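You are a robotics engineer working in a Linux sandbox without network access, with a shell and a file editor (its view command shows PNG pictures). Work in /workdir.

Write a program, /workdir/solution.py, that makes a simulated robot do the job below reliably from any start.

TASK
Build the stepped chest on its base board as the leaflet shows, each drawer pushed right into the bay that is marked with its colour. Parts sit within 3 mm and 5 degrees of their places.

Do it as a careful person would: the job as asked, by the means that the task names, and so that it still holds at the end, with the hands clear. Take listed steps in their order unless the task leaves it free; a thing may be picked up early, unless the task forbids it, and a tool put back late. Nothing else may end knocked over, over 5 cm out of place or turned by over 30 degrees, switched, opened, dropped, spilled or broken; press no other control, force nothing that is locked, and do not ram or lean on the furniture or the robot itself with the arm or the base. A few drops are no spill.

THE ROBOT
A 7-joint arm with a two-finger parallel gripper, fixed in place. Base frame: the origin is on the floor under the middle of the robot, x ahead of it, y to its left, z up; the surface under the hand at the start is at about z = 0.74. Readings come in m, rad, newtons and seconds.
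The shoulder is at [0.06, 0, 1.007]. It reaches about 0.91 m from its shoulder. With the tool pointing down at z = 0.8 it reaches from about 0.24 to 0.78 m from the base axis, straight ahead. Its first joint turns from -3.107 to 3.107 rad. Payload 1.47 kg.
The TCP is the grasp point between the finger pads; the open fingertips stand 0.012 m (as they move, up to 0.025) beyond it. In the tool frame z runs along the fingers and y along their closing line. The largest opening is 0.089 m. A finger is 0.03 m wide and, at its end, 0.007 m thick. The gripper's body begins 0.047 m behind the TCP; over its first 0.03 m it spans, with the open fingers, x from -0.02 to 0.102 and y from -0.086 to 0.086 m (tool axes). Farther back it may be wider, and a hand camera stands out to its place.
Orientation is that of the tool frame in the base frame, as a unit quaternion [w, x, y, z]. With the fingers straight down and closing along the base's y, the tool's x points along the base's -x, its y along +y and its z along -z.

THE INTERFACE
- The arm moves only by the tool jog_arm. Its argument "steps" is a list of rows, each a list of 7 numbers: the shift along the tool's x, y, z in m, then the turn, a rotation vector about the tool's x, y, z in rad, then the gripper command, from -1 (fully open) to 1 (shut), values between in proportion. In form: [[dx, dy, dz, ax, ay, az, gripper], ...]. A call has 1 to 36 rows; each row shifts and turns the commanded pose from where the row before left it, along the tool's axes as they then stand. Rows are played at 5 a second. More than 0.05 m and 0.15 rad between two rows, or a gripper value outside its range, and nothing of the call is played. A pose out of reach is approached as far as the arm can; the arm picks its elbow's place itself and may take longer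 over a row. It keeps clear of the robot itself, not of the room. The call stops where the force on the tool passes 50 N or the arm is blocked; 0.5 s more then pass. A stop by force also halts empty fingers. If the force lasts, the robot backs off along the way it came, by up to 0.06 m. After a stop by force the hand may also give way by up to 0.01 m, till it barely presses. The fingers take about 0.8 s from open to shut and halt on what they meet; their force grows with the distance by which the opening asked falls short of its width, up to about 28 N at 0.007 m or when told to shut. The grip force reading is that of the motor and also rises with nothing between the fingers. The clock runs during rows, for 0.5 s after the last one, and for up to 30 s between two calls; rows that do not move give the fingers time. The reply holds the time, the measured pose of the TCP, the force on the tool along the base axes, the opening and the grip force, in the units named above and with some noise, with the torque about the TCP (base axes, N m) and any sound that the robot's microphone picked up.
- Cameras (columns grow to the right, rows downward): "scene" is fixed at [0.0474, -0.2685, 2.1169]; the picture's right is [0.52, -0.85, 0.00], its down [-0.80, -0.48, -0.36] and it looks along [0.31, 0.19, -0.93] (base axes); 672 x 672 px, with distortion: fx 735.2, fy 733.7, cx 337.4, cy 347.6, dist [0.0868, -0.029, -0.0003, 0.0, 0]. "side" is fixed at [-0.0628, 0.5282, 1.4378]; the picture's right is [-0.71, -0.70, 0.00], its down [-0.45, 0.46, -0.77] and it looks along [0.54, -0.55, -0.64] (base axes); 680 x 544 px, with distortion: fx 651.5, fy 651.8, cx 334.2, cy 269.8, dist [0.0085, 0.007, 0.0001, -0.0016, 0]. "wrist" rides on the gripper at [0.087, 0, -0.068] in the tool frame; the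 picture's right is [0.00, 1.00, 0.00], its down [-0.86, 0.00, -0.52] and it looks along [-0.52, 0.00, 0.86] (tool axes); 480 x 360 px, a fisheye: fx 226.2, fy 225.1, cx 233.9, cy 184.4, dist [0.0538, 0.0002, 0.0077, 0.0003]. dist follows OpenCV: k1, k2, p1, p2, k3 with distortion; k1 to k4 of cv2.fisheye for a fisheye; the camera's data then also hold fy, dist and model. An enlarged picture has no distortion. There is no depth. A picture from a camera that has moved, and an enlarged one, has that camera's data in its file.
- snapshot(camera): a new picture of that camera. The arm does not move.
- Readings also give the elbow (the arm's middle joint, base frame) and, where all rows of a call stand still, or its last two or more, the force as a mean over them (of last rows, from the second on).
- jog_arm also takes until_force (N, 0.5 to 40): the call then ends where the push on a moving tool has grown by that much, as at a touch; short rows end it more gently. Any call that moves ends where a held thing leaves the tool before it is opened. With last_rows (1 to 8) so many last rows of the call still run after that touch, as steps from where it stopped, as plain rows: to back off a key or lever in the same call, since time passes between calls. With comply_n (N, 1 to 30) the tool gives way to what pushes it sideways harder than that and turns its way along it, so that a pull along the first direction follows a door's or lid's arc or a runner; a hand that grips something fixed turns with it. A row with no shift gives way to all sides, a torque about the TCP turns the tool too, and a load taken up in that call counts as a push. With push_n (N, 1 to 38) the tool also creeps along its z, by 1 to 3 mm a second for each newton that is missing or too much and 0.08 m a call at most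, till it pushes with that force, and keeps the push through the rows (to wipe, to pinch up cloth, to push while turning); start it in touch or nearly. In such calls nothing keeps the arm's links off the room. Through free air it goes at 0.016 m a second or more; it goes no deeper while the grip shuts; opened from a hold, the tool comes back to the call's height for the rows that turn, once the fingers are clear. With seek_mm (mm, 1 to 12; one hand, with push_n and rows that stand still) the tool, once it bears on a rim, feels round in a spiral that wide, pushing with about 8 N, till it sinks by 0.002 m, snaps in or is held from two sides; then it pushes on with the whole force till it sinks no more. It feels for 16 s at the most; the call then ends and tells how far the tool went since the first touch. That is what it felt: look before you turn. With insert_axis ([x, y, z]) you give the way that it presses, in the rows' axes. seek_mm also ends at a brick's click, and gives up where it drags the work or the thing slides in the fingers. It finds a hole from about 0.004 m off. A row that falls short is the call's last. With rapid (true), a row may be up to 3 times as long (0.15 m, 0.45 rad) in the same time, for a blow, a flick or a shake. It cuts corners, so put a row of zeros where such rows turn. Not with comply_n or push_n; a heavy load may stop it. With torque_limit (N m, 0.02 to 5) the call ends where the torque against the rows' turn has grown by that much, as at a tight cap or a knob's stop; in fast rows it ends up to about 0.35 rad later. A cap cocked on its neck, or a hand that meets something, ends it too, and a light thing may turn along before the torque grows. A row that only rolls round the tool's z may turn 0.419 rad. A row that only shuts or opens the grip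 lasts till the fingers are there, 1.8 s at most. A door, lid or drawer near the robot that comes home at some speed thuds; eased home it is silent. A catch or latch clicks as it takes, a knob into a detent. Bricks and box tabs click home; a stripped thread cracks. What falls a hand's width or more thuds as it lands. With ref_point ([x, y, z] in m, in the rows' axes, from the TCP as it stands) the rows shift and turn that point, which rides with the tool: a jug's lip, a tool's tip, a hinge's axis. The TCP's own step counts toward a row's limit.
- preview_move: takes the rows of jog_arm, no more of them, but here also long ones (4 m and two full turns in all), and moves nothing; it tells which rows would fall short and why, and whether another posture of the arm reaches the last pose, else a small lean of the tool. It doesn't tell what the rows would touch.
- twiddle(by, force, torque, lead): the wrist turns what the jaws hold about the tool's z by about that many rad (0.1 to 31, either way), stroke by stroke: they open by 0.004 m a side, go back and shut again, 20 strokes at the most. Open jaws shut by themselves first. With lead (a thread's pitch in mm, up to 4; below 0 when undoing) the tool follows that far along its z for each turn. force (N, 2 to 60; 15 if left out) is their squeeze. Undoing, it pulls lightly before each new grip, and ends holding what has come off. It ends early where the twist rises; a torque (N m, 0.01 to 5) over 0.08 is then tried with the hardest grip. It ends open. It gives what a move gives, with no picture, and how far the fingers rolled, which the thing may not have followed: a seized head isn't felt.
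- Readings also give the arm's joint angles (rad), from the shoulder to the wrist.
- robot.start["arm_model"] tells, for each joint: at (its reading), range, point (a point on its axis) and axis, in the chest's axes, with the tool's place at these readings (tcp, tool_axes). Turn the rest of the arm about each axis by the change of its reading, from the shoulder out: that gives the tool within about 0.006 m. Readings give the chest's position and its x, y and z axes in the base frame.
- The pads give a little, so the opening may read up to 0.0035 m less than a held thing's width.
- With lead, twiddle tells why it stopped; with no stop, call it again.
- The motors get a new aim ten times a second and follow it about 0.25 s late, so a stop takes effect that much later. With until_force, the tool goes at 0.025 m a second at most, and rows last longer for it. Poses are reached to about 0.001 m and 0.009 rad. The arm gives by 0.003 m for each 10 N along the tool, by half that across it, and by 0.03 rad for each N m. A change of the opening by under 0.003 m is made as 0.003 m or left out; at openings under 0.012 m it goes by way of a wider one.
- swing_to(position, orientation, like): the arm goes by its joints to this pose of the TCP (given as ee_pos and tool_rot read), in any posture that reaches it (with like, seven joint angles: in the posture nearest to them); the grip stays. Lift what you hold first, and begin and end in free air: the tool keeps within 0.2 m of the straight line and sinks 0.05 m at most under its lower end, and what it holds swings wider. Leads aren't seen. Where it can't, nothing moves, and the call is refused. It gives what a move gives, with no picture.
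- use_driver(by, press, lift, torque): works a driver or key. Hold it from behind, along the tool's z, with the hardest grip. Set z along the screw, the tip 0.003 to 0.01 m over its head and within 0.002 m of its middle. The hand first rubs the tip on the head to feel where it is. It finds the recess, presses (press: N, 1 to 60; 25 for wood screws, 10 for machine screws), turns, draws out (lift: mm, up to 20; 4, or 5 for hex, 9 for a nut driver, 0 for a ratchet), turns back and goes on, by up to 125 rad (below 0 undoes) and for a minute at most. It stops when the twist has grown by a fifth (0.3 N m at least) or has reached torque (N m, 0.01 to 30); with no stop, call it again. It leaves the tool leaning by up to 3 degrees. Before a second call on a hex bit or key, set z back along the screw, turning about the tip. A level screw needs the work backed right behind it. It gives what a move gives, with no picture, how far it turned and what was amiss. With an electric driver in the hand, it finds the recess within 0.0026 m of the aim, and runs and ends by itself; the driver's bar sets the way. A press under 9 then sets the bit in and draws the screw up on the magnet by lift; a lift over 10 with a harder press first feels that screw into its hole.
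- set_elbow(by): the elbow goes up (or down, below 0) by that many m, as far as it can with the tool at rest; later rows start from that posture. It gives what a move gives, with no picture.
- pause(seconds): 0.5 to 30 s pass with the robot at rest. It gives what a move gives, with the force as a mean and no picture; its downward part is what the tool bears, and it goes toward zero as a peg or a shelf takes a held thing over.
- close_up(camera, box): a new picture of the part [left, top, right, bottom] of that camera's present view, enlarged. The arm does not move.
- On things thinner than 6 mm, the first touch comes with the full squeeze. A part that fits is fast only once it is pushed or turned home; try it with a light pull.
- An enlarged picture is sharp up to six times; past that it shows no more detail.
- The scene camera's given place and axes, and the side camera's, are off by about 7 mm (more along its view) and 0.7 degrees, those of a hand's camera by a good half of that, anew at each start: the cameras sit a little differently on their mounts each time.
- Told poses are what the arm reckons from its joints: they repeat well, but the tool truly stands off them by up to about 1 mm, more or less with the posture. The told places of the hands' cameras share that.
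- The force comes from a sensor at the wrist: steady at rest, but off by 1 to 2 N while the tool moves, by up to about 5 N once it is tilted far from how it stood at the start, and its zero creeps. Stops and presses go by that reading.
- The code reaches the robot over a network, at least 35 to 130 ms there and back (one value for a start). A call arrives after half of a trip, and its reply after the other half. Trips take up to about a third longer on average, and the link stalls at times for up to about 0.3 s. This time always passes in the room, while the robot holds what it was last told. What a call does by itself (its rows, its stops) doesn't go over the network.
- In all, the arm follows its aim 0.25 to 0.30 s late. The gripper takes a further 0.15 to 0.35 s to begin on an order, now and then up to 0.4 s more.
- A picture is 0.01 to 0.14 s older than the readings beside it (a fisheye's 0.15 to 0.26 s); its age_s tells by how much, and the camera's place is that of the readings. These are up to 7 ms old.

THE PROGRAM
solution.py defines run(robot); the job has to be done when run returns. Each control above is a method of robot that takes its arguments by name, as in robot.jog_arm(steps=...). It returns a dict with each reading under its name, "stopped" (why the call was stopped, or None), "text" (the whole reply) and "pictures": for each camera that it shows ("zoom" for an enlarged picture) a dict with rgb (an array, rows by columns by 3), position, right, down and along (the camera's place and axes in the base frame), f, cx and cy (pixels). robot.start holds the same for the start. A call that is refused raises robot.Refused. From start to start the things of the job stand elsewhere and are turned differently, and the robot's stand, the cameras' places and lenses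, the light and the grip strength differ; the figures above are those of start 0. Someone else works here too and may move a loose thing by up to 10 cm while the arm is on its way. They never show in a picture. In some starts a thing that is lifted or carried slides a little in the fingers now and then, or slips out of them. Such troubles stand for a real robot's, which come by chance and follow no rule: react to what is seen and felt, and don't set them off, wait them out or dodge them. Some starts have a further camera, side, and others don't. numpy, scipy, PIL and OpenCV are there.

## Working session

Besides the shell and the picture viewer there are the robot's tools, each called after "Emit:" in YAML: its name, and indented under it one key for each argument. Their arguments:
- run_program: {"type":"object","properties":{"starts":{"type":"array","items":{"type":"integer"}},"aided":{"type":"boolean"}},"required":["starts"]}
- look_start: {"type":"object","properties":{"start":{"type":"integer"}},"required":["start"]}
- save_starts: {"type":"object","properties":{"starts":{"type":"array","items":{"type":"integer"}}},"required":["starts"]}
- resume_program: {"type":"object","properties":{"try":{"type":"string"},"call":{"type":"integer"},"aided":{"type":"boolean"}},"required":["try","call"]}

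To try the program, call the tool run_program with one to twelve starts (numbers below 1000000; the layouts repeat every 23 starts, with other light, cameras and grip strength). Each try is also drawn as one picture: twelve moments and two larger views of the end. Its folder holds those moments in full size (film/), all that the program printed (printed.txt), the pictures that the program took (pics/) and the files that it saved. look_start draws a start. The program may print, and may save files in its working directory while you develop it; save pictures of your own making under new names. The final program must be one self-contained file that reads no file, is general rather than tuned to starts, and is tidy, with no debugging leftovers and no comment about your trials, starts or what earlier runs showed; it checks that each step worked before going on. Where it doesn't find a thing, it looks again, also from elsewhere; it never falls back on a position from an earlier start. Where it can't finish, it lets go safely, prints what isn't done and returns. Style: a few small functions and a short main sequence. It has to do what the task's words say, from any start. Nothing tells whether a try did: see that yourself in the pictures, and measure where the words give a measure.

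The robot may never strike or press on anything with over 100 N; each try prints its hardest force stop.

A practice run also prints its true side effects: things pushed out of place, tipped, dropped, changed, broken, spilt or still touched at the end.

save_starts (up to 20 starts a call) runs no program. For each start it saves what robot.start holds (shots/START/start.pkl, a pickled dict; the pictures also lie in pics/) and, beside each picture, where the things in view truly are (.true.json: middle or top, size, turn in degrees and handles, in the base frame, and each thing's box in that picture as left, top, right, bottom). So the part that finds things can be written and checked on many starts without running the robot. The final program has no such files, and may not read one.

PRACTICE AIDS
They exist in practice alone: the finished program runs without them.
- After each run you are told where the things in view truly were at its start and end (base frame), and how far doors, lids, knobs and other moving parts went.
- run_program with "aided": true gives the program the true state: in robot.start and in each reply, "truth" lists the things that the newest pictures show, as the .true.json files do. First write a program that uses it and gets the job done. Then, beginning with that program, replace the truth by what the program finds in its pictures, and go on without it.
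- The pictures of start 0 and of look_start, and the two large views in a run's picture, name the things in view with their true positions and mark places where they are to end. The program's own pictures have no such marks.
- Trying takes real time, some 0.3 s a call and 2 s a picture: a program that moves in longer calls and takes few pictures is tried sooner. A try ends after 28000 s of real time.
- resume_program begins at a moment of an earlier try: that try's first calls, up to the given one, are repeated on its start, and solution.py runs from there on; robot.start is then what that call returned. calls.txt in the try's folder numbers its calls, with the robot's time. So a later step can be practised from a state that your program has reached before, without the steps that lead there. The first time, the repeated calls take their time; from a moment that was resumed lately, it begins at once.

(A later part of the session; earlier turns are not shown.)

```bash
cd /workdir; cat handling.py
```

```text
from heapq import heappop, heappush
from bench import *


# ---------------------------------------------------------------- gripping

Grasp = namedtuple("Grasp", "pose width")
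PLAY = 12
SINKING = 12  # mm; how far a carried part is allowed to slide down in the fingers
UP, OUT = (0, 0, 1), (0, -1, 0)
HAND_ROOM = np.array([[(-55, 55), (-55, 55), (60, 250)]]) * MM
GAINS = []  # DEBUG
NUDGES = ((0, 0), (0, 0), (0, 1), (0, -1), (1.4, 0), (-1.4, 0),
          (1.4, 1.2), (-1.4, -1.2), (1.4, -1.2), (-1.4, 1.2), (2.8, 0), (-2.8, 0))
LEVEL_FORCES = (1.6, 2.2)  # N; little more would tip the carcass
THIN_FORCES = (3, 10)  # N; a thin part that meets a rim with more would pivot between the pads
CLEARLY, FAINTLY = 1.7, 0.9  # the gain in evidence that a slide needs to be believed
SLIDES = ((0.94, ([0], (-3, 1, 5), np.linspace(-0.2, 0.2, 5))),
          (0.87, (range(-12, 13, 6), (-4, 2, 8), np.linspace(-0.15, 0.15, 4))),
          (0.7, ((-6, 0, 6), (0, 6, 12), np.linspace(-0.55, 0.55, 11))))


def pinch(at, depth, width, camera_side, lean=0.0):
    """A grasp from above whose fingers cross the point at (mm) and end depth beyond it."""
    return Grasp(shift(*at) @ hand(camera_side, lean) @ shift(z=depth - tip_length(width)), width)


def corner_pinch(at, width, camera_side, lean):
    """A grasp that has the fingertips' corners away from the camera at that point (mm)."""
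    return Grasp(shift(*at) @ hand(camera_side, lean) @ shift(15, 0, -tip_length(width)), width)


def rising(T):
    """The steepest way up in the plane of the pads, with the tool at T."""
    return unit([0, 0, 1] - T[2, 1] * T[:3, 1])


def can_grasp(bench, T, grasp, but=None, play=PLAY):
    """Whether the hand has room and reach to come down to this grasp on a part at T."""
    P, blocks, obstacles = T @ grasp.pose, hand_blocks(grasp.width, play), boxes(bench.solids(but))
    if P[2, 2] > -0.35 or abs(P[2, 1]) > 0.8 or gap(boxes([(P, blocks), forearm(P)]), obstacles) < 0:
        return False
    if any((abs(step_between(P, Q)) < np.repeat([8 * MM, 0.1], 3)).all() for Q in bench.failed):
        return False
    above = shift(*rising(P) * 50) @ P
    high = bench.arm.overhead(above)
    path = [shift(*rising(P) * 25) @ P, *sweep(above, high, [above[:3, 3], high[:3, 3]])]
    return gap(boxes([(Q, blocks) for Q in path]), obstacles) > 0 and bench.arm.reaches(P, above)


def deepest(tip, blocks, obstacles):
    """How far (mm) the hand can go on along its fingers from the pose tip."""
    depth = 0
    for step in (1.5, 11, 5.5, 2.8, 1.4, 0.7, 0.35):
        if gap(boxes([(tip @ shift(z=depth + step), blocks)]), obstacles) > 0.3:
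            depth += step
        elif not depth:
            break
    return depth


def grasps_on(shape, T, solids):
    """Grasps across the shape's handles that the hand has room for with the part at T, the firmest first."""
    obstacles, weight, found = boxes(solids + [(T, shape.blocks)]), np.ptp(shape.blocks[0], axis=1).prod() / MM ** 3, []
    for block, axis in shape.handles:
        bounds, size = shape.blocks[block], np.ptp(shape.blocks[block], axis=1) / MM
        width, blocks = size[axis], hand_blocks(size[axis], PLAY)
        if width > FULL_OPENING - 6 or abs(T[2, axis]) > 0.75:
            continue
        face = box_corners([np.linspace(*bounds[k], 50) if k != axis else bounds[k].mean() for k in range(3)])
        down = unit(T[2, axis] * np.eye(3)[axis] - T[2, :3])
        for closing, lean in product((np.eye(3)[axis], -np.eye(3)[axis]), np.arange(-1.2, 1.21, 0.2)):
            frame = pose(bounds.mean(1), np.c_[np.cross(closing, down), closing, down]) @ turn(y=lean)
            points, middle = apply(inv(frame), face)[:, ::2] / MM, apply(inv(frame), shape.middle)[::2] / MM
            for across in np.linspace(points[:, 0].min() - 10, points[:, 0].max() + 10, 15):
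                under = points[abs(points[:, 0] - across) < 14.5]
                tip = frame @ shift(across, 0, under[:, 1].min() - tip_length(width))
                most = deepest(T @ tip, blocks, obstacles)
                for depth in {most, min(most, 10)}:
                    patch = under[under[:, 1] < under[:, 1].min() + depth]
                    if len(patch) / len(face) * size.prod() / width > 8:
                        spread = np.linalg.norm(patch - patch.mean(0), axis=1).mean()
                        firmness = spread / (1 + weight * np.linalg.norm(patch.mean(0) - middle) / 4e6)
                        found.append((min(firmness, 5) * (1 - 0.15 * abs(lean)), Grasp(tip @ shift(z=depth), width)))
    return [grasp for _, grasp in sorted(found, key=lambda entry: -entry[0])]


def grip(bench, thing, T, grasp):
    """Looks closely at the thing, which lies at T, and grips it; fingertips that end near the mat feel for it.
    A thin part is seen edge-on here, which tells little about its place along the pads."""
    arm = bench.arm
    up, upright, closing = rising(T @ grasp.pose), abs(T[2, :3]) > 0.7, abs(grasp.pose[:3, 1]) > 0.7
    bench.failed.append(T @ grasp.pose)
    arm.set_opening(grasp.width + PLAY, wait=False)
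    arm.travel(shift(*up * 50) @ T @ grasp.pose)
    view = bench.eye.look(apply(T, thing.shape.corners), 10)
    spread = np.r_[np.select([upright, closing], [0.5, 3], 0.5 if grasp.width < 7 else 3), np.where(upright, 20, 1)]
    guesses = [shift(*(T @ grasp.pose)[:3, 1] * aside) @ T for aside in (0, 2.5, -2.5)]
    T, support = best_of(refine([view], thing.shape, P, spread, blockers=bench.solids(thing)) for P in guesses)
    print(f"{thing.name[:9]} {support:.2f}", end=" ")  # DEBUG
    if support < 0.42:
        raise Trouble("it is not where it was")
    bench.forget(thing)
    if thing.name in UPRIGHTS:
        other, _ = refine([view], thing.shape, T @ turn(z=np.pi), spread, blockers=bench.solids())
        if evidence(view, thing.shape, other, bench.solids()) > evidence(view, thing.shape, T, bench.solids()) + 1.2:
            bench.stock.insert(0, thing._replace(pose=other))
            raise Trouble("it faces the other way")
    bench.homes = [home._replace(pose=T) if np.allclose(home.pose, thing.pose) else home for home in bench.homes]
    arm.go(shift(*up * 30) @ T @ grasp.pose, rest=0)
    arm.move(T @ grasp.pose, speed=10, until_force=8)
    if np.linalg.norm((arm.pose - T @ grasp.pose)[:3, 3]) > 3 * MM:
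        raise Trouble("the fingers met something")
    if gap(boxes([(arm.pose, finger_blocks(grasp.width))]), boxes(bench.solids()[:1])) < 2:
        arm.set_opening(grasp.width + 5)
        arm.press((0, 0, -3), 1, 2)
    arm.set_opening(grasp.width - 8)
    if abs(arm.opening - grasp.width) > 0.8: print(f"w{arm.opening - grasp.width:.1f}", end=" ")  # DEBUG
    if abs(arm.opening - grasp.width) > 2.5:
        raise Trouble("the fingers did not close on it")
    bench.failed.pop()
    arm.holding = arm.opening
    along_pads = step_between(arm.pose, T @ grasp.pose) * (1, 0, 1, 0, 1, 0)
    bench.load = thing._replace(pose=step_pose(along_pads) @ inv(grasp.pose))


def let_go(arm, away):
    arm.set_opening(arm.opening + 8)
    arm.glide(away, speed=10, rest=2)


# ---------------------------------------------------------------- carrying and putting in

def laden_hand(bench, T, sunk=0):
    """The solids of the hand, the forearm and the held part with the tool at T, if the part has sunk that far (mm)."""
    _, shape, held = bench.load
    return [(T, hand_blocks(bench.arm.opening)), forearm(T)] + [(shift(z=-z) @ T @ held, shape.blocks) for z in {0, sunk}]


def way_out(bench):
    """Tool poses, in small steps that keep off everything, to where the held part can rise well clear of the chest.
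    A part that is caught, or that stands in a socket, stays where it is."""
    arm, (_, shape, held) = bench.arm, bench.load
    everything, chest = boxes(bench.solids()), boxes(bench.carcass())

    def tool(cell):
        return shift(*bench.chest[:3, :3] @ cell * 4) @ arm.aim
    queue, seen = [(0, [(0, 0, 0)])], {(0, 0, 0)}
    least = min(gap(boxes(laden_hand(bench, arm.aim)), everything), 0) - 0.5
    while queue and least > -5 and len(seen) < 6000:
        cost, cells = heappop(queue)
        if gap(boxes([(shift(z=z) @ tool(cells[-1]) @ held, shape.blocks) for z in range(12, 160, 8)]), chest) > 8:
            if len(cells) > 1: print("way", np.array(cells[-1]) * 4, len(cells), len(seen), f"{least:.1f}", end=" ")  # DEBUG
            return [tool(cell) for cell in cells]
        for step in product((-1, 0, 1), (-1, 0, 1), (0, 1)):
            cell = tuple(np.add(cells[-1], step))
            if cell not in seen:
                seen.add(cell)
                room = gap(boxes(laden_hand(bench, tool(cell))), everything, 8)
                if room > least:
                    heappush(queue, (cost + np.linalg.norm(step) * (1 + 10 / (room - least + 0.5)), cells + [cell]))
    print("no way", len(seen), f"{least:.1f}", end=" ")  # DEBUG
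    return [arm.aim]


def lift(bench, height):
    path = way_out(bench)
    bench.arm.go(*path[1:], shift(z=height) @ path[-1], speed=10, rest=0, until_force=15)


def routes(bench, T):
    """Tool paths that take the held part clear of everything to the tool pose T, low and short ones first.
    With each, whether it turns the hand the long way round, which unwinds the wrist."""
    arm, (_, shape, held) = bench.arm, bench.load
    obstacles, middle = boxes(bench.solids()), pose(apply(held, shape.middle))
    A, B = arm.aim @ middle, T @ middle
    start, end, options, blocked = A[:3, 3], B[:3, 3], [], set()
    winding = arm.winding_at(T)
    unwinding, detour = 1 if winding > 0 else -1, 0.4 if abs(winding) < 3.3 else -0.4
    vias = [(start + end) / 2] + [apply(bench.chest, np.array([x, y, 0]) * MM)
                                  for x in range(-300, 301, 50) for y in range(-130, 171, 50)]
    for via, rise, hop, long_way in product(vias, np.arange(0, 0.22, 0.02), (0, 0.03, 0.07), (False, True)):
        low = start[2] + rise
        high = max(low, end[2]) + hop
        risk = sum(np.linalg.norm((via - point)[:2]) * (1 + 8 * (height - bench.floor))
                   for point, height in ((start, low), (end, high)))
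        corners = [(*start[:2], low), (*via[:2], low), (*via[:2], high), (*end[:2], high)]
        options.append((risk + 4 * (high - start[2]) + detour * long_way, corners, long_way))
    for _, corners, long_way in sorted(options, key=lambda option: option[0]):
        path = []
        for P in sweep(A, B, corners, unwinding * long_way):
            path.append(P @ inv(middle))
            cell = tuple(np.rint(P[:3] * [4, 4, 4, 70]).flat)
            if cell in blocked or gap(boxes(laden_hand(bench, path[-1], SINKING)), obstacles) < 11:
                blocked.add(cell)
                break
        else:
            yield long_way, path + [T]


def best_route(bench, T):
    """The first of the routes that the arm can follow, or None."""
    tries = {False: 0, True: 0}
    import time; t = time.process_time()  # DEBUG
    for long_way, path in routes(bench, T):
        tries[long_way] += 1
        if tries[long_way] <= 4 and bench.arm.can_follow(path):
            print(f"c{len(path)}h{(path[0] - bench.arm.aim)[2, 3] * 1e3:.0f}" + "long" * long_way + f"t{time.process_time() - t:.0f}" * (time.process_time() - t > 2), end=" ")  # DEBUG
            return path
        if min(tries.values()) >= 4:
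            break
    print("carry high", end=" ")  # DEBUG
    return None


def carry(bench, T):
    """Takes the held part to the tool pose T. Since it may have sunk in the fingers, the last of the way down is felt."""
    arm, above = bench.arm, shift(z=SINKING) @ T
    path = best_route(bench, above)
    if path:
        arm.go(*path, rest=0)
    else:
        arm.travel(above)
    if arm.press((0, 0, -SINKING), 5, 3.5):
        print("touched", end=" ")  # DEBUG
        arm.glide((0, 0, SINKING), rest=2)


def tip_up(bench):
    """Stands the held upright up about its foot, which stays low, since it would droop if it were lifted lying.
    Returns whether there was room for that."""
    arm, (_, shape, held) = bench.arm, bench.load
    T = arm.aim @ held
    tilt = Rotation.align_vectors(UP, T[:3, Z])[0].as_rotvec()
    foot = apply(T, [0, 0, shape.corners[:, Z].min()])
    arc = [pose(foot) @ turn(*tilt * share) @ pose(-foot) @ arm.aim for share in np.linspace(0, 1, 13)]
    for path in ([shift(z=rise) @ P for P in arc] for rise in (3, 12, 25)):
        if gap(boxes([solid for P in path[1:] for solid in laden_hand(bench, P)]), boxes(bench.solids())) > 1:
            print("tip", round((path[0] - arm.aim)[2, 3] / MM), end=" ")  # DEBUG
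            if arm.can_follow(path):
                arm.go(*path, speed=15, rest=0)
                return True
    print("no tip", end=" ")  # DEBUG
    return False


def measure_held(bench, gain):
    """Looks how the part lies in the hand and returns its pose in the tool frame. It may have sunk or turned between
    the pads; a slide to the side is rarer, and has to show more clearly."""
    _, shape, held = bench.load
    view = bench.eye.look(apply(bench.arm.pose @ held, shape.corners), 14)
    pivot = np.clip(apply(inv(held), [0, 0, 15 * MM]), shape.corners.min(0), shape.corners.max(0))
    known, across, down = view.tool @ held, view.tool[:3, 1], -rising(view.tool)
    pads = pose(apply(known, pivot), np.c_[np.cross(across, down), across, down])
    _, closing, sinking = abs(inv(pads) @ known)[:3, :3] > 0.7

    def fitted(T, play, reaches=(1.5, 1, 0.7, 0.5, 0.5)):
        spread = np.r_[np.select([closing, sinking], [0.5, play], min(play, 1)), np.where(closing, 10 * play, 4 + 4 * play)]
        T, support = refine([view], shape, T, spread, reaches, bench.solids(), pivot)
        sideways = apply(inv(pads) @ T, pivot)[X] / MM
        return T, evidence(view, shape, T, bench.solids()) - min(0.07 * sideways ** 2, 2.5), support
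    T, merit, support = fitted(known, 0.6)
    print(f"held {support:.2f}", end=" ")  # DEBUG
    for enough, slides in SLIDES:
        if support < enough:
            starts = [pads @ shift(x, 0, z) @ turn(y=tilt) @ inv(pads) @ known for x, z, tilt in product(*slides)]
            rough = sorted((fitted(P, 4, (4, 3, 2, 1.2)) for P in starts), key=lambda fit: -fit[1])
            slid = best_of(fitted(fit[0], 2) for fit in rough[:4])
            GAINS.append((merit, slid[1]))  # DEBUG
            if slid[1] > merit + gain:
                T, merit, support = slid
                print(f"SLID {support:.2f} g{GAINS[-1][1] - GAINS[-1][0]:.1f}", step_between(known, T) * 1e3, end=" ")  # DEBUG
    if support < 0.45:
        raise Unseen("it is not seen in the hand")
    return inv(view.tool) @ T


def measure_guides(bench, guides, point):
    """How far the things that guide the held part stand off their places, at that base-frame point.
    An offset of more than a millimetre or two has to show clearly."""
    view = bench.eye.look(point + box_corners([(-42, 42)] * 2 + [(-12, 12)]) * MM, 0)

    def fitted(x, y):
< truncated lines 284-325 >
...lace(pose=held)
        goal = shift(*np.dot(nudge, [np.cross(way, closing), closing])) @ measure_guides(bench, guides, mouth) @ place
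        room = gap(boxes([(goal @ shift(*axis * stop) @ inv(held), hand_blocks(arm.opening))]), boxes(bench.solids()))
        if room < -1: print(f"room {room:.1f}", end=" ")  # DEBUG
        if guides and room < -4:
            raise Trouble("it lies wrongly in the hand")
        held = line_up(bench, stand, goal @ shift(*axis * (entry + 2)), lead, way)

        def to_go(point, short):
            return (apply(goal, point) - apply(arm.pose @ held, point)) / MM + way * short
        if not any(arm.press(way * (to_go(lead, short) @ way), speed, force) for short, speed, force in stages):
            for _ in range(3):
                if not arm.press(to_go(tail, stop), 4, firm):
                    break
        left = -to_go(lead, stop) @ way
        if left > 2 or arm.reply["stopped"]: print(f"left {left:.1f}", *[np.round(arm.reply["force"])] * bool(arm.reply["stopped"]), end=" ")  # DEBUG
        if left < np.clip(entry / 2 + 1, 4.8, 10) or not guides:
            return
        arm.glide(way * (to_go(lead, entry + 8) @ way), speed=5)
        arm.go(stand @ inv(held), speed=15, rest=2)
    raise Trouble("it did not go in")


# ---------------------------------------------------------------- putting a part right

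def is_free(bench, thing, T, margin):
    return gap(boxes([(T, thing.shape.blocks)]), boxes(bench.solids(thing)[1:])) > margin


def on_the_mat(bench, thing, attitudes):
    """Poses with these attitudes on free places of the mat, the nearest places first."""
    near = sorted(bench.spots, key=lambda spot: np.linalg.norm(spot - bench.arm.pose[:3, 3])
                  + 3 * max(0, 0.45 - np.linalg.norm(spot[:2])))
    for spot, R in product(near, attitudes):
        lowest = apply(R, thing.shape.corners)[:, 2].min()
        T = pose(spot - [*apply(R, thing.shape.middle)[:2], lowest], R[:3, :3])
        if is_free(bench, thing, T, 15) and not bench.in_the_way(thing.shape, T):
            yield T


def stands(bench, thing):
    """Free places where such a part can wait the right way up: a slot of its rack, its rails, or for a drawer the mat.
    An upright whose turn has come may also stand in any empty mortises, and the crest in its own slot."""
    name, shape, _ = thing
    if shape is DRAWER:
        return on_the_mat(bench, thing, [turn(z=heading(bench.chest))])
    kin, parts = UPRIGHTS if name in UPRIGHTS else [name], boxes(bench.solids(thing)[len(bench.fixtures):])
    homes = [T for kind, _, T in bench.homes if kind in kin and gap(boxes([(T, shape.blocks)]), parts) > 0]
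    if name not in UPRIGHTS and shape is not CREST:
        return (T for home in homes for T in shape.turned(home, (X, Y, Z)))
    sockets = [bench.chest @ shift(*part.place) for part in bench.wanted if part.name in kin]
    return (home @ turn(z=yaw) for home in sockets * (name == bench.wanted[0].name) + homes for yaw in (0, np.pi))


def propped_up(bench, thing, R):
    """Poses in which a flat part lies across the panels' rack or the rails, so that the fingers can reach below it."""
    narrow = [holder for holder in bench.fixtures if holder.shape in (PANEL_RACK, TOP_RAILS, SHELF_RAILS)]
    for (_, holder, P), x, yaw in product(narrow[::-1], (-105, -70, -35, 0, 35, 70, 105), (-np.pi / 2, np.pi / 2)):
        T = P @ shift(x, 0, holder.plan_z + thing.shape.size[Y]) @ turn(z=yaw) @ R @ pose(-thing.shape.middle)
        if is_free(bench, thing, shift(z=10) @ T, 8):
            yield T


def layovers(bench, thing, ends):
    """Lists of poses from which one more grasp brings the thing to one of the ends: on a broad side, or else
    on the side that it lies on now. Their order varies, so that a plan that leads nowhere is not repeated."""
    shape = thing.shape
    thin = np.ptp(shape.blocks[0], axis=1).argmin()
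    broad = [X, X + 3, Y] if shape is DRAWER else [thin, thin + 3]
    sites = [(side, 20) for side in broad if shape is CREST or shape in PANELS.values()] + [(side, 0) for side in broad]
    sites = sorted(sites, key=lambda site: bench.arm.dice.random() - site[1] / 40)
    for side, height in dict.fromkeys(sites + [((SIDES @ thing.pose[2, :3]).argmin(), 0)]):
        lying = pose([0, 0, bench.floor + height * MM]) @ resting(shape, side)
        R = pose(rotation=Rotation.align_vectors([0, 0, -1], SIDES[side])[0].as_matrix())
        onward = list(islice((grasp for grasp in grasps_on(shape, lying, bench.solids()[:1])
                              if any(can_grasp(bench, T, grasp, thing) for T in ends)), 4))
        attitudes = [turn(z=yaw) @ R for yaw in np.arange(0, 6.2, np.pi / 6)]
        places = propped_up(bench, thing, R) if height else on_the_mat(bench, thing, attitudes)
        yield list(islice((T for T in places if any(can_grasp(bench, T, grasp, thing) for grasp in onward)), 12))


def topplings(bench, thing):
    """Poses on the open mat, much as the thing lies now, but so aslant that a flat part falls over when it is let go."""
    thin, now = np.ptp(thing.shape.blocks[0], axis=1).argmin(), pose(rotation=thing.pose[:3, :3])
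    tilted = (turn(*tilt) @ now for tilt in ((0, 0), (0.5, 0), (-0.5, 0), (0, 0.5), (0, -0.5)))
    aslant = [R for R in tilted if abs(R[2, thin]) > 0.33 or thing.shape is DRAWER][:2]
    return list(islice(on_the_mat(bench, thing, [turn(z=yaw) @ R for R in aslant for yaw in (0, 1.5, -1.5, 3)]), 40))


def set_down(bench, T):
    """Puts the held part down at T, in a rack's slot, on the rails or on the mat, and looks how it lies."""
    name, shape, _ = bench.load
    up, corners, sunk, guides, aside = T[2, :3], apply(T, shape.corners), 0, [], np.zeros(3)
    lowest = shape.middle / MM - up * np.ptp(corners[:, 2]) / MM / 2
    for rack in (holder for holder in bench.fixtures if abs(up[Z]) > 0.9 and rests_on(holder, Thing(name, shape, T))):
        if rack.shape is BASE:
            sunk, guides = -shape.corners[:, Z].min() / MM, [top for top in bench.built if top.shape is WIDE_TOP] or [rack]
        if rack.shape in (UPRIGHT_RACK, PANEL_RACK):
            sunk, (x, y) = rack.shape.plan_z - (corners[:, 2].min() - bench.floor) / MM, shape.blocks[0, :2, 1] / MM + 0.5
            guides = [Thing("slot", Shape(ring(-x, x, -y, y, lowest[2] + sunk * up[2]), [(0,) * 6]), T)]
            aside[Y] = -30 * np.sign(T[:2, Y] @ T[:2, 3]) * (rack.shape is PANEL_RACK)
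    insert(bench, T, guides, up, lowest, sunk, -1.5, aside)
    let_go(bench.arm, rising(bench.arm.pose) * 50)
    bench.last_seen = corners.mean(0)
    bench.examine(name, shape, T)


def shoves(bench, thing):
    """Level moves (mm) for a thing that keep off the chest, those first that jostle least and give the hand most room."""
    _, shape, T = thing
    solids, options = bench.solids(thing), []
    chest, others = boxes(bench.carcass()), boxes(solids[1:])
    for yaw, length in product(np.arange(0, 6.2, np.pi / 8), (30, 55, 85, 115, 150)):
        move = turn(z=yaw)[:3, 0] * length
        path = [boxes([(shift(*move * share) @ T, shape.blocks)]) for share in np.linspace(0, 1, length // 6)]
        to_chest, to_all = ([gap(one, some, 40) for one in path] for some in (chest, others))
        middle = apply(shift(*move) @ T, shape.middle)
        room = to_all[-1] + gap(boxes([(pose(middle), HAND_ROOM)]), others, 40)
        astray = min(np.linalg.norm((middle - spot)[:2]) for spot in bench.spots) / MM
        if min(to_chest) > min(to_chest[0], 2) - 1:
            options.append((room - astray / 4 - length / 10 + 8 * min(0, min(to_all) - min(to_all[0], 0)), move))
    return [move for _, move in sorted(options, key=lambda option: -option[0])]


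def touches(bench, thing, move):
    """Poses of the shut fingertips from which this move takes the thing along, each with the force (N) that they bear
    down with: low beside the thing, or else on top of it."""
    _, shape, T = thing
    blocks, way, corners = hand_blocks(0), unit(move), apply(T, shape.corners)
    obstacles, itself, middle = boxes(bench.solids(thing)[1:]), boxes([(T, shape.blocks)]), corners.mean(0)
    heights = np.unique(np.maximum(np.linspace(corners[:, 2].min(), middle[2] - 4 * MM, 4), bench.floor + 1.5 * MM))
    hands = [hand(np.arctan2(way[1], way[0]) + np.pi / 4 * k) @ shift(z=-tip_length(0)) for k in (2, 6, 0, 4, 1, 3, 5, 7)]
    for aside, height, attitude in product(sorted(range(-15, 16, 3), key=abs), heights, hands):
        tip = shift(*np.cross(way, UP) * aside) @ pose([*middle[:2], height]) @ attitude
        if gap(boxes([(tip, blocks)]), obstacles) > 1.5 and gap(boxes([(tip, blocks[1:])]), itself) < -2:
            backed = (shift(*-way * back) @ tip for back in range(6, 120, 6))
            for tip in islice((P for P in backed if gap(boxes([(P, blocks)]), itself) > 3), 1):
                yield tip, 0
    for ahead, aside, attitude in product((0.15, 0.3, 0), (0, 0.15, -0.15, 0.3, -0.3), hands):
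        spot = shape.middle + (way * ahead + np.cross(way, UP) * aside) @ T[:3, :3] * np.ptp(shape.corners, axis=0)
        tip = pose([*apply(T, spot)[:2], corners[:, 2].max() + 2 * MM]) @ attitude
        yield tip @ shift(z=deepest(tip, blocks, itself)), 4


def plan_shove(bench, thing):
    """A touch and a level move (mm) for which the hand has room, even if bearing down takes it off the thing."""
    blocks, obstacles = hand_blocks(0), boxes(bench.solids(thing)[1:])
    lowest = apply(thing.pose, thing.shape.corners)[:, 2].min() + tip_length(0) * MM
    for move in shoves(bench, thing):
        for tip, force in touches(bench, thing, move):
            sinking = [0, 0, (lowest - tip[2, 3]) / MM + 1.5] if force else [0, 0, 0]
            path = [(shift(*move * share + sunk) @ tip, blocks) for share in np.linspace(0, 1, 11) for sunk in (0, sinking)]
            if gap(boxes(path), obstacles) > 1.5 and can_grasp(bench, tip, Grasp(np.eye(4), 0), force and thing, 0):
                return tip, force, move
    raise Lost("it lies where the hand cannot get at it")


def shove(bench, thing):
    """Pushes or draws a part gently into the open and looks for it there; fingertips near the mat feel for it first."""
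    arm, (tip, force, move) = bench.arm, plan_shove(bench, thing)
    print("\n  shove", move.round(), force, f"h{(tip[2, 3] - bench.floor) / MM - tip_length(0):.0f}", end=" ")  # DEBUG
    bench.forget(thing)
    bench.failed.append(tip)
    arm.set_opening(0, wait=False)
    arm.travel(shift(z=25) @ tip)
    arm.move(tip, speed=5, until_force=3)
    if (force or tip[2, 3] - bench.floor < (tip_length(0) + 2) * MM) and arm.press((0, 0, -5), 1, 2) and not force:
        arm.glide((0, 0, 1.5))
    arm.glide(move, speed=4, **{"push_n": force} if force else {"until_force": 5})
    print("left", ((shift(*move) @ tip - arm.pose)[:3, 3] / MM).round(), end=" ")  # DEBUG
    bench.last_seen = (arm.pose[:3, 3] + apply(thing.pose, thing.shape.middle)) / 2
    arm.move(shift(*unit(move) * -3 + [0, 0, 3]) @ arm.aim, shift(*unit(move) * -3 + [0, 0, 30]) @ arm.aim, until_force=8)
    arm.set_opening(FULL_OPENING, wait=False)
    bench.hunt(bench.last_seen, LIKELY)
    if bench.lacks(thing.name):
        bench.examine(*thing)


def plan_restage(bench, thing, grasps):
    """A grasp and a place that bring the thing to a stand, or one step nearer to that.
    If grasps are given, it is a stand where one of them can take it."""
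    ends = list(islice((T for T in stands(bench, thing) if not grasps
                        or any(can_grasp(bench, P, grasp, thing) for grasp in grasps for P in thing.shape.alike(T))), 10))
    handles = grasps_on(thing.shape, thing.pose, bench.solids(thing))
    for places in chain([ends], layovers(bench, thing, ends), [topplings(bench, thing)]):
        for handle in handles:
            fitting = (T for T in places if can_grasp(bench, T, handle, thing))
            for T in islice(fitting, 1):
                if can_grasp(bench, thing.pose, handle, thing):
                    return handle, T
    return None, None


def restage(bench, thing, grasps):
    handle, T = plan_restage(bench, thing, grasps)
    if not handle:
        return shove(bench, thing)
    print(f"\n  restage w{handle.width:.0f} lean {np.arccos(-(thing.pose @ handle.pose)[2, 2] * .9999):.2f} {np.arccos(-(T @ handle.pose)[2, 2] * .9999):.2f} to", apply(inv(bench.chest) @ T, thing.shape.middle).round(3) * 1e3, T[2, :3].round(), f"@{bench.arm.robot.n}", end=" ")  # DEBUG
    grip(bench, thing, thing.pose, handle)
    tipped = thing.name in UPRIGHTS and T[2, Z] > 0.9 > thing.pose[2, Z] and tip_up(bench)
    lift(bench, 10 if tipped else 30)
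    set_down(bench, T)


def take(bench, part, place, grasps, height):
    """Lifts such a part with the first of the grasps that the hand has room for; if there is none, it puts the part
    right instead. Parts that lie in the way of the work are dealt with first."""
    things = bench.find(part.name)
    things = [thing for thing in bench.stock if bench.in_the_way(thing.shape, thing.pose)][:1] or things
    wanted = things[0].name == part.name
    for thing in things * wanted:
        for T, grasp in product(sorted(part.shape.alike(thing.pose), key=lambda T: -np.trace(inv(T) @ place)), grasps):
            if T[2, 2] > 0.9 and can_grasp(bench, T, grasp, thing):
                grip(bench, thing, T, grasp)
                return lift(bench, height)
    restage(bench, things[0], grasps * wanted)
    raise Restaged


def put_down_by_feel(bench):
    """Lowers the held part onto the most open place of the mat until it touches, and looks for it there."""
    arm, others = bench.arm, boxes(bench.solids()[1:])
    above = [pose(spot + [0, 0, 0.2]) @ hand(heading(arm.pose, 1) + np.pi / 2) for spot in bench.spots]
    above.sort(key=lambda T: -gap(boxes([(T, np.array([[(0, 0), (0, 0), (0, 0.2)]]))]), others, 150))
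    arm.travel(next(filter(arm.reaches, above), above[0]))
    arm.press((0, 0, -175), 5, 2.5)
    let_go(arm, (0, 0, 60))
    bench.last_seen = arm.pose[:3, 3]
    bench.hunt(bench.last_seen, SURE)


def unload(bench, neatly):
    """Looks how the part now lies in the hand and puts it back where such parts wait, or else on the mat:
    as it is held now, or with the hand straight."""
    arm = bench.arm
    arm.glide((0, 0, 20), rest=2, until_force=10)
    try:
        held = measure_held(bench, CLEARLY)
    except Unseen:
        return put_down_by_feel(bench)
    bench.load = bench.load._replace(pose=held)
    attitudes = [[turn(z=yaw) @ pose(rotation=(T @ held)[:3, :3]) for yaw in (0, 1.5, -1.5)]
                 for T in (arm.pose, hand(heading(arm.pose, 1) + np.pi / 2))]
    bare = (shift(z=rise) @ T for rise, some in product((0, 6, 15), attitudes) for T in on_the_mat(bench, bench.load, some))
    for T in chain(stands(bench, bench.load) if neatly else [], bare):
        if can_grasp(bench, T, Grasp(inv(held), arm.opening)):
            return set_down(bench, T)
    return put_down_by_feel(bench)
```

```bash
cd /workdir; cat skills.py
```

```text
from handling import *


# ---------------------------------------------------------------- the kinds of parts

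LEANS = (0, 0.18, 0.35, 0.5, 0.65, 0.8)
FRONT, RIGHT, BACK, LEFT = -np.pi / 2, 0, np.pi / 2, np.pi
SHELF_EDGE = (0, -39.5, 1)


def bay_sides(bench, place):
    """The two uprights of the bay at that place."""
    return [thing for thing in bench.built[:4] if abs((inv(place) @ thing.pose)[0, 3]) < 40 * MM]


def fit_upright(bench, part, place):
    """The grip is shallower, and with a leaning hand nearer the front, where a taller upright has to be cleared."""
    top = part.shape.size[Z] - 7.5
    depth = 24 if top > ROOFS[1] + 1 else 18
    take(bench, part, place, [pinch((0, -45 * lean, top), depth - 6 * lean, 9, FRONT, lean) for lean in LEANS], 35)
    insert(bench, place, [Thing("base board", BASE, bench.chest)], UP, (0, 0, -12), 12, -1.5)
    let_go(bench.arm, (0, 0, 45))


def fit_panel(bench, part, place):
    take(bench, part, place, [pinch((2, 0, part.shape.size[2]), 16, 4, RIGHT, lean) for lean in LEANS], 40)
    bay = BAYS.index(part.place[0])
    entry, lower = (ROOFS[bay - 1], ROOFS[bay]) if bay else (ROOFS[0], None)
    insert(bench, place, bay_sides(bench, place), UP, (0, 0, 0), entry, -1.5, (0, 45, 0), lower)
    let_go(bench.arm, (0, 0, 45))


def fit_crest(bench, part, place):
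    """For the longest reach the hand leans away from its camera, which would otherwise meet the rack."""
    grasps = [pinch((0, 0, 23), 13 - 8 * abs(lean), 6, side, lean)
              for lean in (*LEANS, -0.8, -0.95, -1.05, -1.15) for side in (RIGHT, LEFT)]
    take(bench, part, place, grasps, 30)
    guides = [thing for thing in bench.built if thing.shape is WIDE_TOP]
    insert(bench, place, guides, UP, (0, 0, -7.5), 7.5, -1.5, (0, 30, 0))
    let_go(bench.arm, (0, 0, 45))


def fit_wide_top(bench, part, place):
    take(bench, part, place, [pinch((0, 25, 8), 7.5, 68.7, FRONT)], 25)
    insert(bench, place, bay_sides(bench, place), UP, (0, 0, 0), 7.5, -1.5)
    let_go(bench.arm, (0, 0, 45))


def press_down(bench, place):
    """Presses on a top board beside its slot, and rubs it about till it sinks if it rides on the tenon."""
    arm, tip = bench.arm, place @ pinch((10, 0, 8), 0, 0, FRONT).pose
    arm.set_opening(0, wait=False)
    arm.go(shift(z=14) @ tip)
    arm.press((0, 0, -15), 2, 3)
    print(f"high {(arm.pose - tip)[2, 3] / MM:.1f}", end=" ")  # DEBUG
    if (arm.pose - tip)[2, 3] > 2.5 * MM:
        arm.move(rest=10, push_n=8, seek_mm=4)
        print(f"sought {(arm.pose - tip)[:3, 3] / MM}", arm.reply["stopped"], end=" ")  # DEBUG
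    arm.glide((0, 0, 20), speed=10, rest=0)


def fit_narrow_top(bench, part, place):
    """The taller upright leaves no room for a finger, so the board is set down behind its place and pushed home."""
    arm = bench.arm
    take(bench, part, place, [pinch((0, 50, 8), 11, 57.8, FRONT)], 25)
    insert(bench, place @ shift(y=12.5), bay_sides(bench, place), UP, (0, 0, 0), 12, 7.5, (14, 0, 0))
    let_go(arm, (0, 0, 20))
    pusher = place @ pinch((2, 46.9 + 15 - 1, 8), 10, 24, FRONT).pose
    arm.go(pusher @ shift(-23, 0, -22), rest=0)
    arm.set_opening(24)
    arm.go(pusher @ shift(-23), speed=10)
    arm.move(pusher, speed=2, until_force=3, rest=2)
    arm.go(pusher @ shift(-5), pusher @ shift(-5, 0, -30), rest=0)
    press_down(bench, place)
    arm.go(pusher @ shift(-5, 0, -45), rest=2)


def push_home(bench, part, place, face, distance):
    """Pushes a part's point face (mm) to its place with the edges of the fingertips.
    At the finished chest the hand leans more, to clear the knobs above."""
    arm, out = bench.arm, bench.chest[:3, :3] @ OUT
    pusher = place @ corner_pinch(face, 20, FRONT, 0.25 if bench.wanted else 0.33).pose
    start = shift(*out * (distance + 22)) @ pusher
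    if np.linalg.norm((arm.pose - start)[:3, 3]) > 35 * MM:
        arm.set_opening(20, wait=False)
        arm.travel(start)
    arm.go(start, speed=15, rest=0)
    arm.set_opening(20)
    left = (arm.pose - pusher)[:3, 3] @ out / MM
    for force, enough in ((2.5, 1.2), (2.5, 1.2), (5, 2.5)):
        if left > enough:
            arm.press(-out * left, 3, force)
            left = (arm.pose - pusher)[:3, 3] @ out / MM
            print(f"push {left:.1f}", *[np.round(arm.reply["force"])] * bool(arm.reply["stopped"]), end=" ")  # DEBUG
    arm.go(shift(*out * (30 + max(left, 0))) @ pusher, speed=10, rest=0)
    arm.set_opening(70)
    if left > 3:
        bench.stock.insert(0, Thing(part.name, part.shape, shift(*out * left) @ place))
        raise Trouble("it does not slide home")


def sticking_out(bench, part, place):
    """How far (mm) such a part sticks out of its bay, if one lies there; it then leaves the stock."""
    for thing in bench.find(part.name):
        for T in part.shape.alike(thing.pose):
            x, y, z, *turns = step_between(place, T) / MM
            if -62 < y < 3 and np.hypot(x, z) < 4 and np.linalg.norm(turns) < 100:
                bench.forget(thing)
                return -y
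    return None


def fit_shelf(bench, part, place):
    distance = sticking_out(bench, part, place)
    if distance is None:
        distance = 20
        take(bench, part, place, [corner_pinch((0, -25.5, -2), 52.8, FRONT, 0.25)], 25)
        insert(bench, place @ shift(z=0.3), bay_sides(bench, place), OUT, (0, 39.5, 3), 80, distance)
        let_go(bench.arm, bench.chest[:3, :3] @ OUT * 25)
    push_home(bench, part, place, SHELF_EDGE, distance)


def fit_drawer(bench, part, place):
    """The fingertips push beside the knob, at a height where the hand clears the boards above."""
    distance, lowest = sticking_out(bench, part, place), part.place[2] == 0
    if distance is None:
        distance = 40 if lowest else 25
        take(bench, part, place, [corner_pinch((0, 19, 15), 46.6, FRONT, 0.25)], 30)
        insert(bench, place @ shift(z=3), bay_sides(bench, place), OUT, (0, 78, 0), 80, distance)
        let_go(bench.arm, bench.chest[:3, :3] @ OUT * 40)
    push_home(bench, part, place, (0, 0, 28 if lowest and part.place[0] < BAYS[2] else 12), distance)


# ---------------------------------------------------------------- the job

def offset_from(place, shape, T):
    """How far (mm) the corners of the shape at T are from their places."""
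    corners = apply(place, shape.corners)
    return min(np.linalg.norm(apply(P, shape.corners) - corners, axis=1).max() for P in shape.alike(T)) / MM


def borne_out(bench, shape, place, views):
    """Whether the pictures show the shape in that place."""
    T, support = refine(views, shape, place, (0.7, 0.5, 0.3, 3, 3, 10) if shape is SHELF else (1, 1, 2, 20, 20, 20),
                        (2, 1.2, 0.7, 0.7), bench.solids())
    print(f"ok {support:.2f} {offset_from(place, shape, T):.1f}", end=" ")  # DEBUG
    needed = 0.85 if shape in (NARROW_TOP, WIDE_TOP) else FAMILIAR if len(views) > 1 else LIKELY
    return support > needed and offset_from(place, shape, T) < 3.6


def in_place(bench, part, place):
    """Looks whether the part sits in its place, in doubt from all sides. A drawer is told by the colour of its front;
    the panels and the crest, which the hand sees edge-on, are also looked at from behind."""
    corners = apply(place, part.shape.corners)
    views = [bench.eye.look(corners, 10)]
    if part.shape is DRAWER:
        differences = np.linalg.norm(bench.marks - colour_along(views, place, (-20, 0, 8), (20, 0, 8)), axis=1)
        print(differences.round(), end="")  # DEBUG
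        return DRAWER_NAMES[differences.argmin()] == part.name
    if part.fit in (fit_panel, fit_crest):
        bench.arm.travel(bench.eye.viewpoint(corners.mean(0), 0.27, hand(heading(place) + BACK), 0.55))
        views.append(bench.eye.look(corners, 10))
    return (all(borne_out(bench, part.shape, place, [view]) for view in views)
            or borne_out(bench, part.shape, place, bench.close_views(part.shape, place)))


def already_there(bench, part, place):
    """Whether a part that got away has dropped right into its place; it then leaves the stock."""
    for thing in bench.find(part.name):
        if offset_from(place, part.shape, thing.pose) < (2.5 if part.shape in (SHELF, DRAWER) else 3.5):
            bench.forget(thing)
            return True
    return False


def back_off(bench):
    """After a mishap: puts down what is still held, or takes the empty fingers away and looks round there."""
    arm = bench.arm
    bench.last_seen = arm.pose[:3, 3]
    if arm.holding:
        return unload(bench, neatly=arm.dice.random() < 0.7)
    arm.set_opening(arm.opening + 8)
    arm.move(arm.aim @ shift(z=-30), speed=10, until_force=10)
    arm.set_opening(FULL_OPENING, wait=False)
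    bench.hunt(bench.last_seen, SURE)


def try_to_fit(bench, part, place):
    """Returns whether the part is then seen in its place; if not, it is looked for from all sides."""
    part.fit(bench, part, place)
    if in_place(bench, part, place):
        return True
    print(f"\n!! {part.name}: not seen in place @{bench.arm.robot.n}  ", end=" ")  # DEBUG
    print(f"The {part.name} is not seen in its place.")
    back_off(bench)
    if bench.lacks(part.name):
        bench.examine(part.name, part.shape, place)
    return False


def fit(bench, part):
    """Fits one part, and tries again from wherever it has got to if that goes wrong."""
    place, trouble = bench.chest @ shift(*part.place), None
    for _ in range(20):
        try:
            if trouble:
                back_off(bench)
            trouble = None
            if already_there(bench, part, place) or try_to_fit(bench, part, place):
                bench.wanted.remove(part)
                bench.built.append(Thing(part.name, part.shape, place))
                return
        except Restaged:
            continue
        except (Trouble, bench.arm.robot.Refused) as reason:
            trouble = reason
            print(f"Trouble with the {part.name}: {reason}.")
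            print(f"\n!! {part.name}: {trouble} @{bench.arm.robot.n} w{bench.arm.opening:.1f}", (apply(inv(bench.chest), bench.arm.pose[:3, 3]) * 1e3).round(), end=" ")  # DEBUG
    raise Lost(trouble or "it is not seen in its place")


PLAN = [Part(name, shape, (x, 0, 0), fit_upright) for (name, shape), x in zip(UPRIGHTS.items(), COLUMNS)]
PLAN += [Part(name, shape, (x, 37.3, 0), fit_panel) for (name, shape), x in zip(PANELS.items(), BAYS)]
PLAN += [Part("narrow top board", NARROW_TOP, (BAYS[bay] + 5.55, 0, ROOFS[bay]), fit_narrow_top) for bay in (2, 1)]
PLAN += [Part("wide top board", WIDE_TOP, (BAYS[0], 0, ROOFS[0]), fit_wide_top)]
PLAN += [Part("shelf board", SHELF, (BAYS[bay], -4.5, ROOFS[level]), fit_shelf) for bay, level in ((0, 2), (0, 1), (1, 2))]
PLAN += [Part(name, DRAWER, (BAYS[bay], -42.7, z), fit_drawer)
         for bay, name in enumerate(DRAWER_NAMES) for z in FLOORS[:3 - bay]]
PLAN += [Part("crest strip", CREST, (BAYS[0], 28, ROOFS[0] + 8), fit_crest)]


def look_over(bench):
    """Pushes the shelves home once more, since a drawer can drag its shelf along,
    and then each drawer that is seen to have crept out of its bay."""
    front = apply(bench.chest, box_corners([(-95, 95), (-62, -40), (0, 130)]) * MM)
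    stand = bench.eye.viewpoint(front.mean(0), 0.25, pose(rotation=bench.chest[:3, :3]) @ hand(FRONT, 0.45), 0.25)
    shelves, drawers = ([pair for pair in zip(PLAN, bench.built) if pair[0].shape is shape] for shape in (SHELF, DRAWER))
    for part, shelf in shelves:
        try:
            push_home(bench, part, shelf.pose, SHELF_EDGE, 8)
        except OutOfReach as reason:
            print(f"Not done: the second push on a {part.name}, since {reason}.")
    bench.arm.travel(stand)
    view = bench.eye.look(front)
    for part, drawer in drawers:
        T, support = best_of(refine([view], DRAWER, drawer.pose @ shift(y=-out), (0.7, 3, 0.3, 3, 3, 10),
                                    blockers=bench.solids(drawer)) for out in (0, 4, 8))
        print(f"out {(inv(T) @ drawer.pose)[Y, 3] / MM:.1f} {support:.2f}", end=" ")  # DEBUG
        if support > LIKELY and (inv(T) @ drawer.pose)[Y, 3] > 3.5 * MM:
            bench.stock.append(drawer._replace(pose=T))
            fit_drawer(bench, part, drawer.pose)


def finish(bench):
    """Puts down what the hand still holds and takes the hand clear."""
    arm = bench.arm
    with suppress(Trouble, Lost, arm.robot.Refused):
        if arm.holding:
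            unload(bench, neatly=False)
    with suppress(Trouble, arm.robot.Refused):
        if arm.holding:
            arm.glide((0, 0, -300), speed=5, until_force=4)
            let_go(arm, (0, 0, 30))
        arm.travel(pose([0.42, 0, 1.1]) @ hand(0))


def run(robot):
    bench = Bench(Arm(robot), PLAN)
    try:
        bench.take_stock()
        for part in PLAN:
            fit(bench, part)
        look_over(bench)
    except (Trouble, Restaged, Lost, robot.Refused) as reason:
        print(f"Stopped: {reason}.")
        print("Not done:", ", ".join(part.name for part in bench.wanted) or "the last check of the drawers")
    finish(bench)
```

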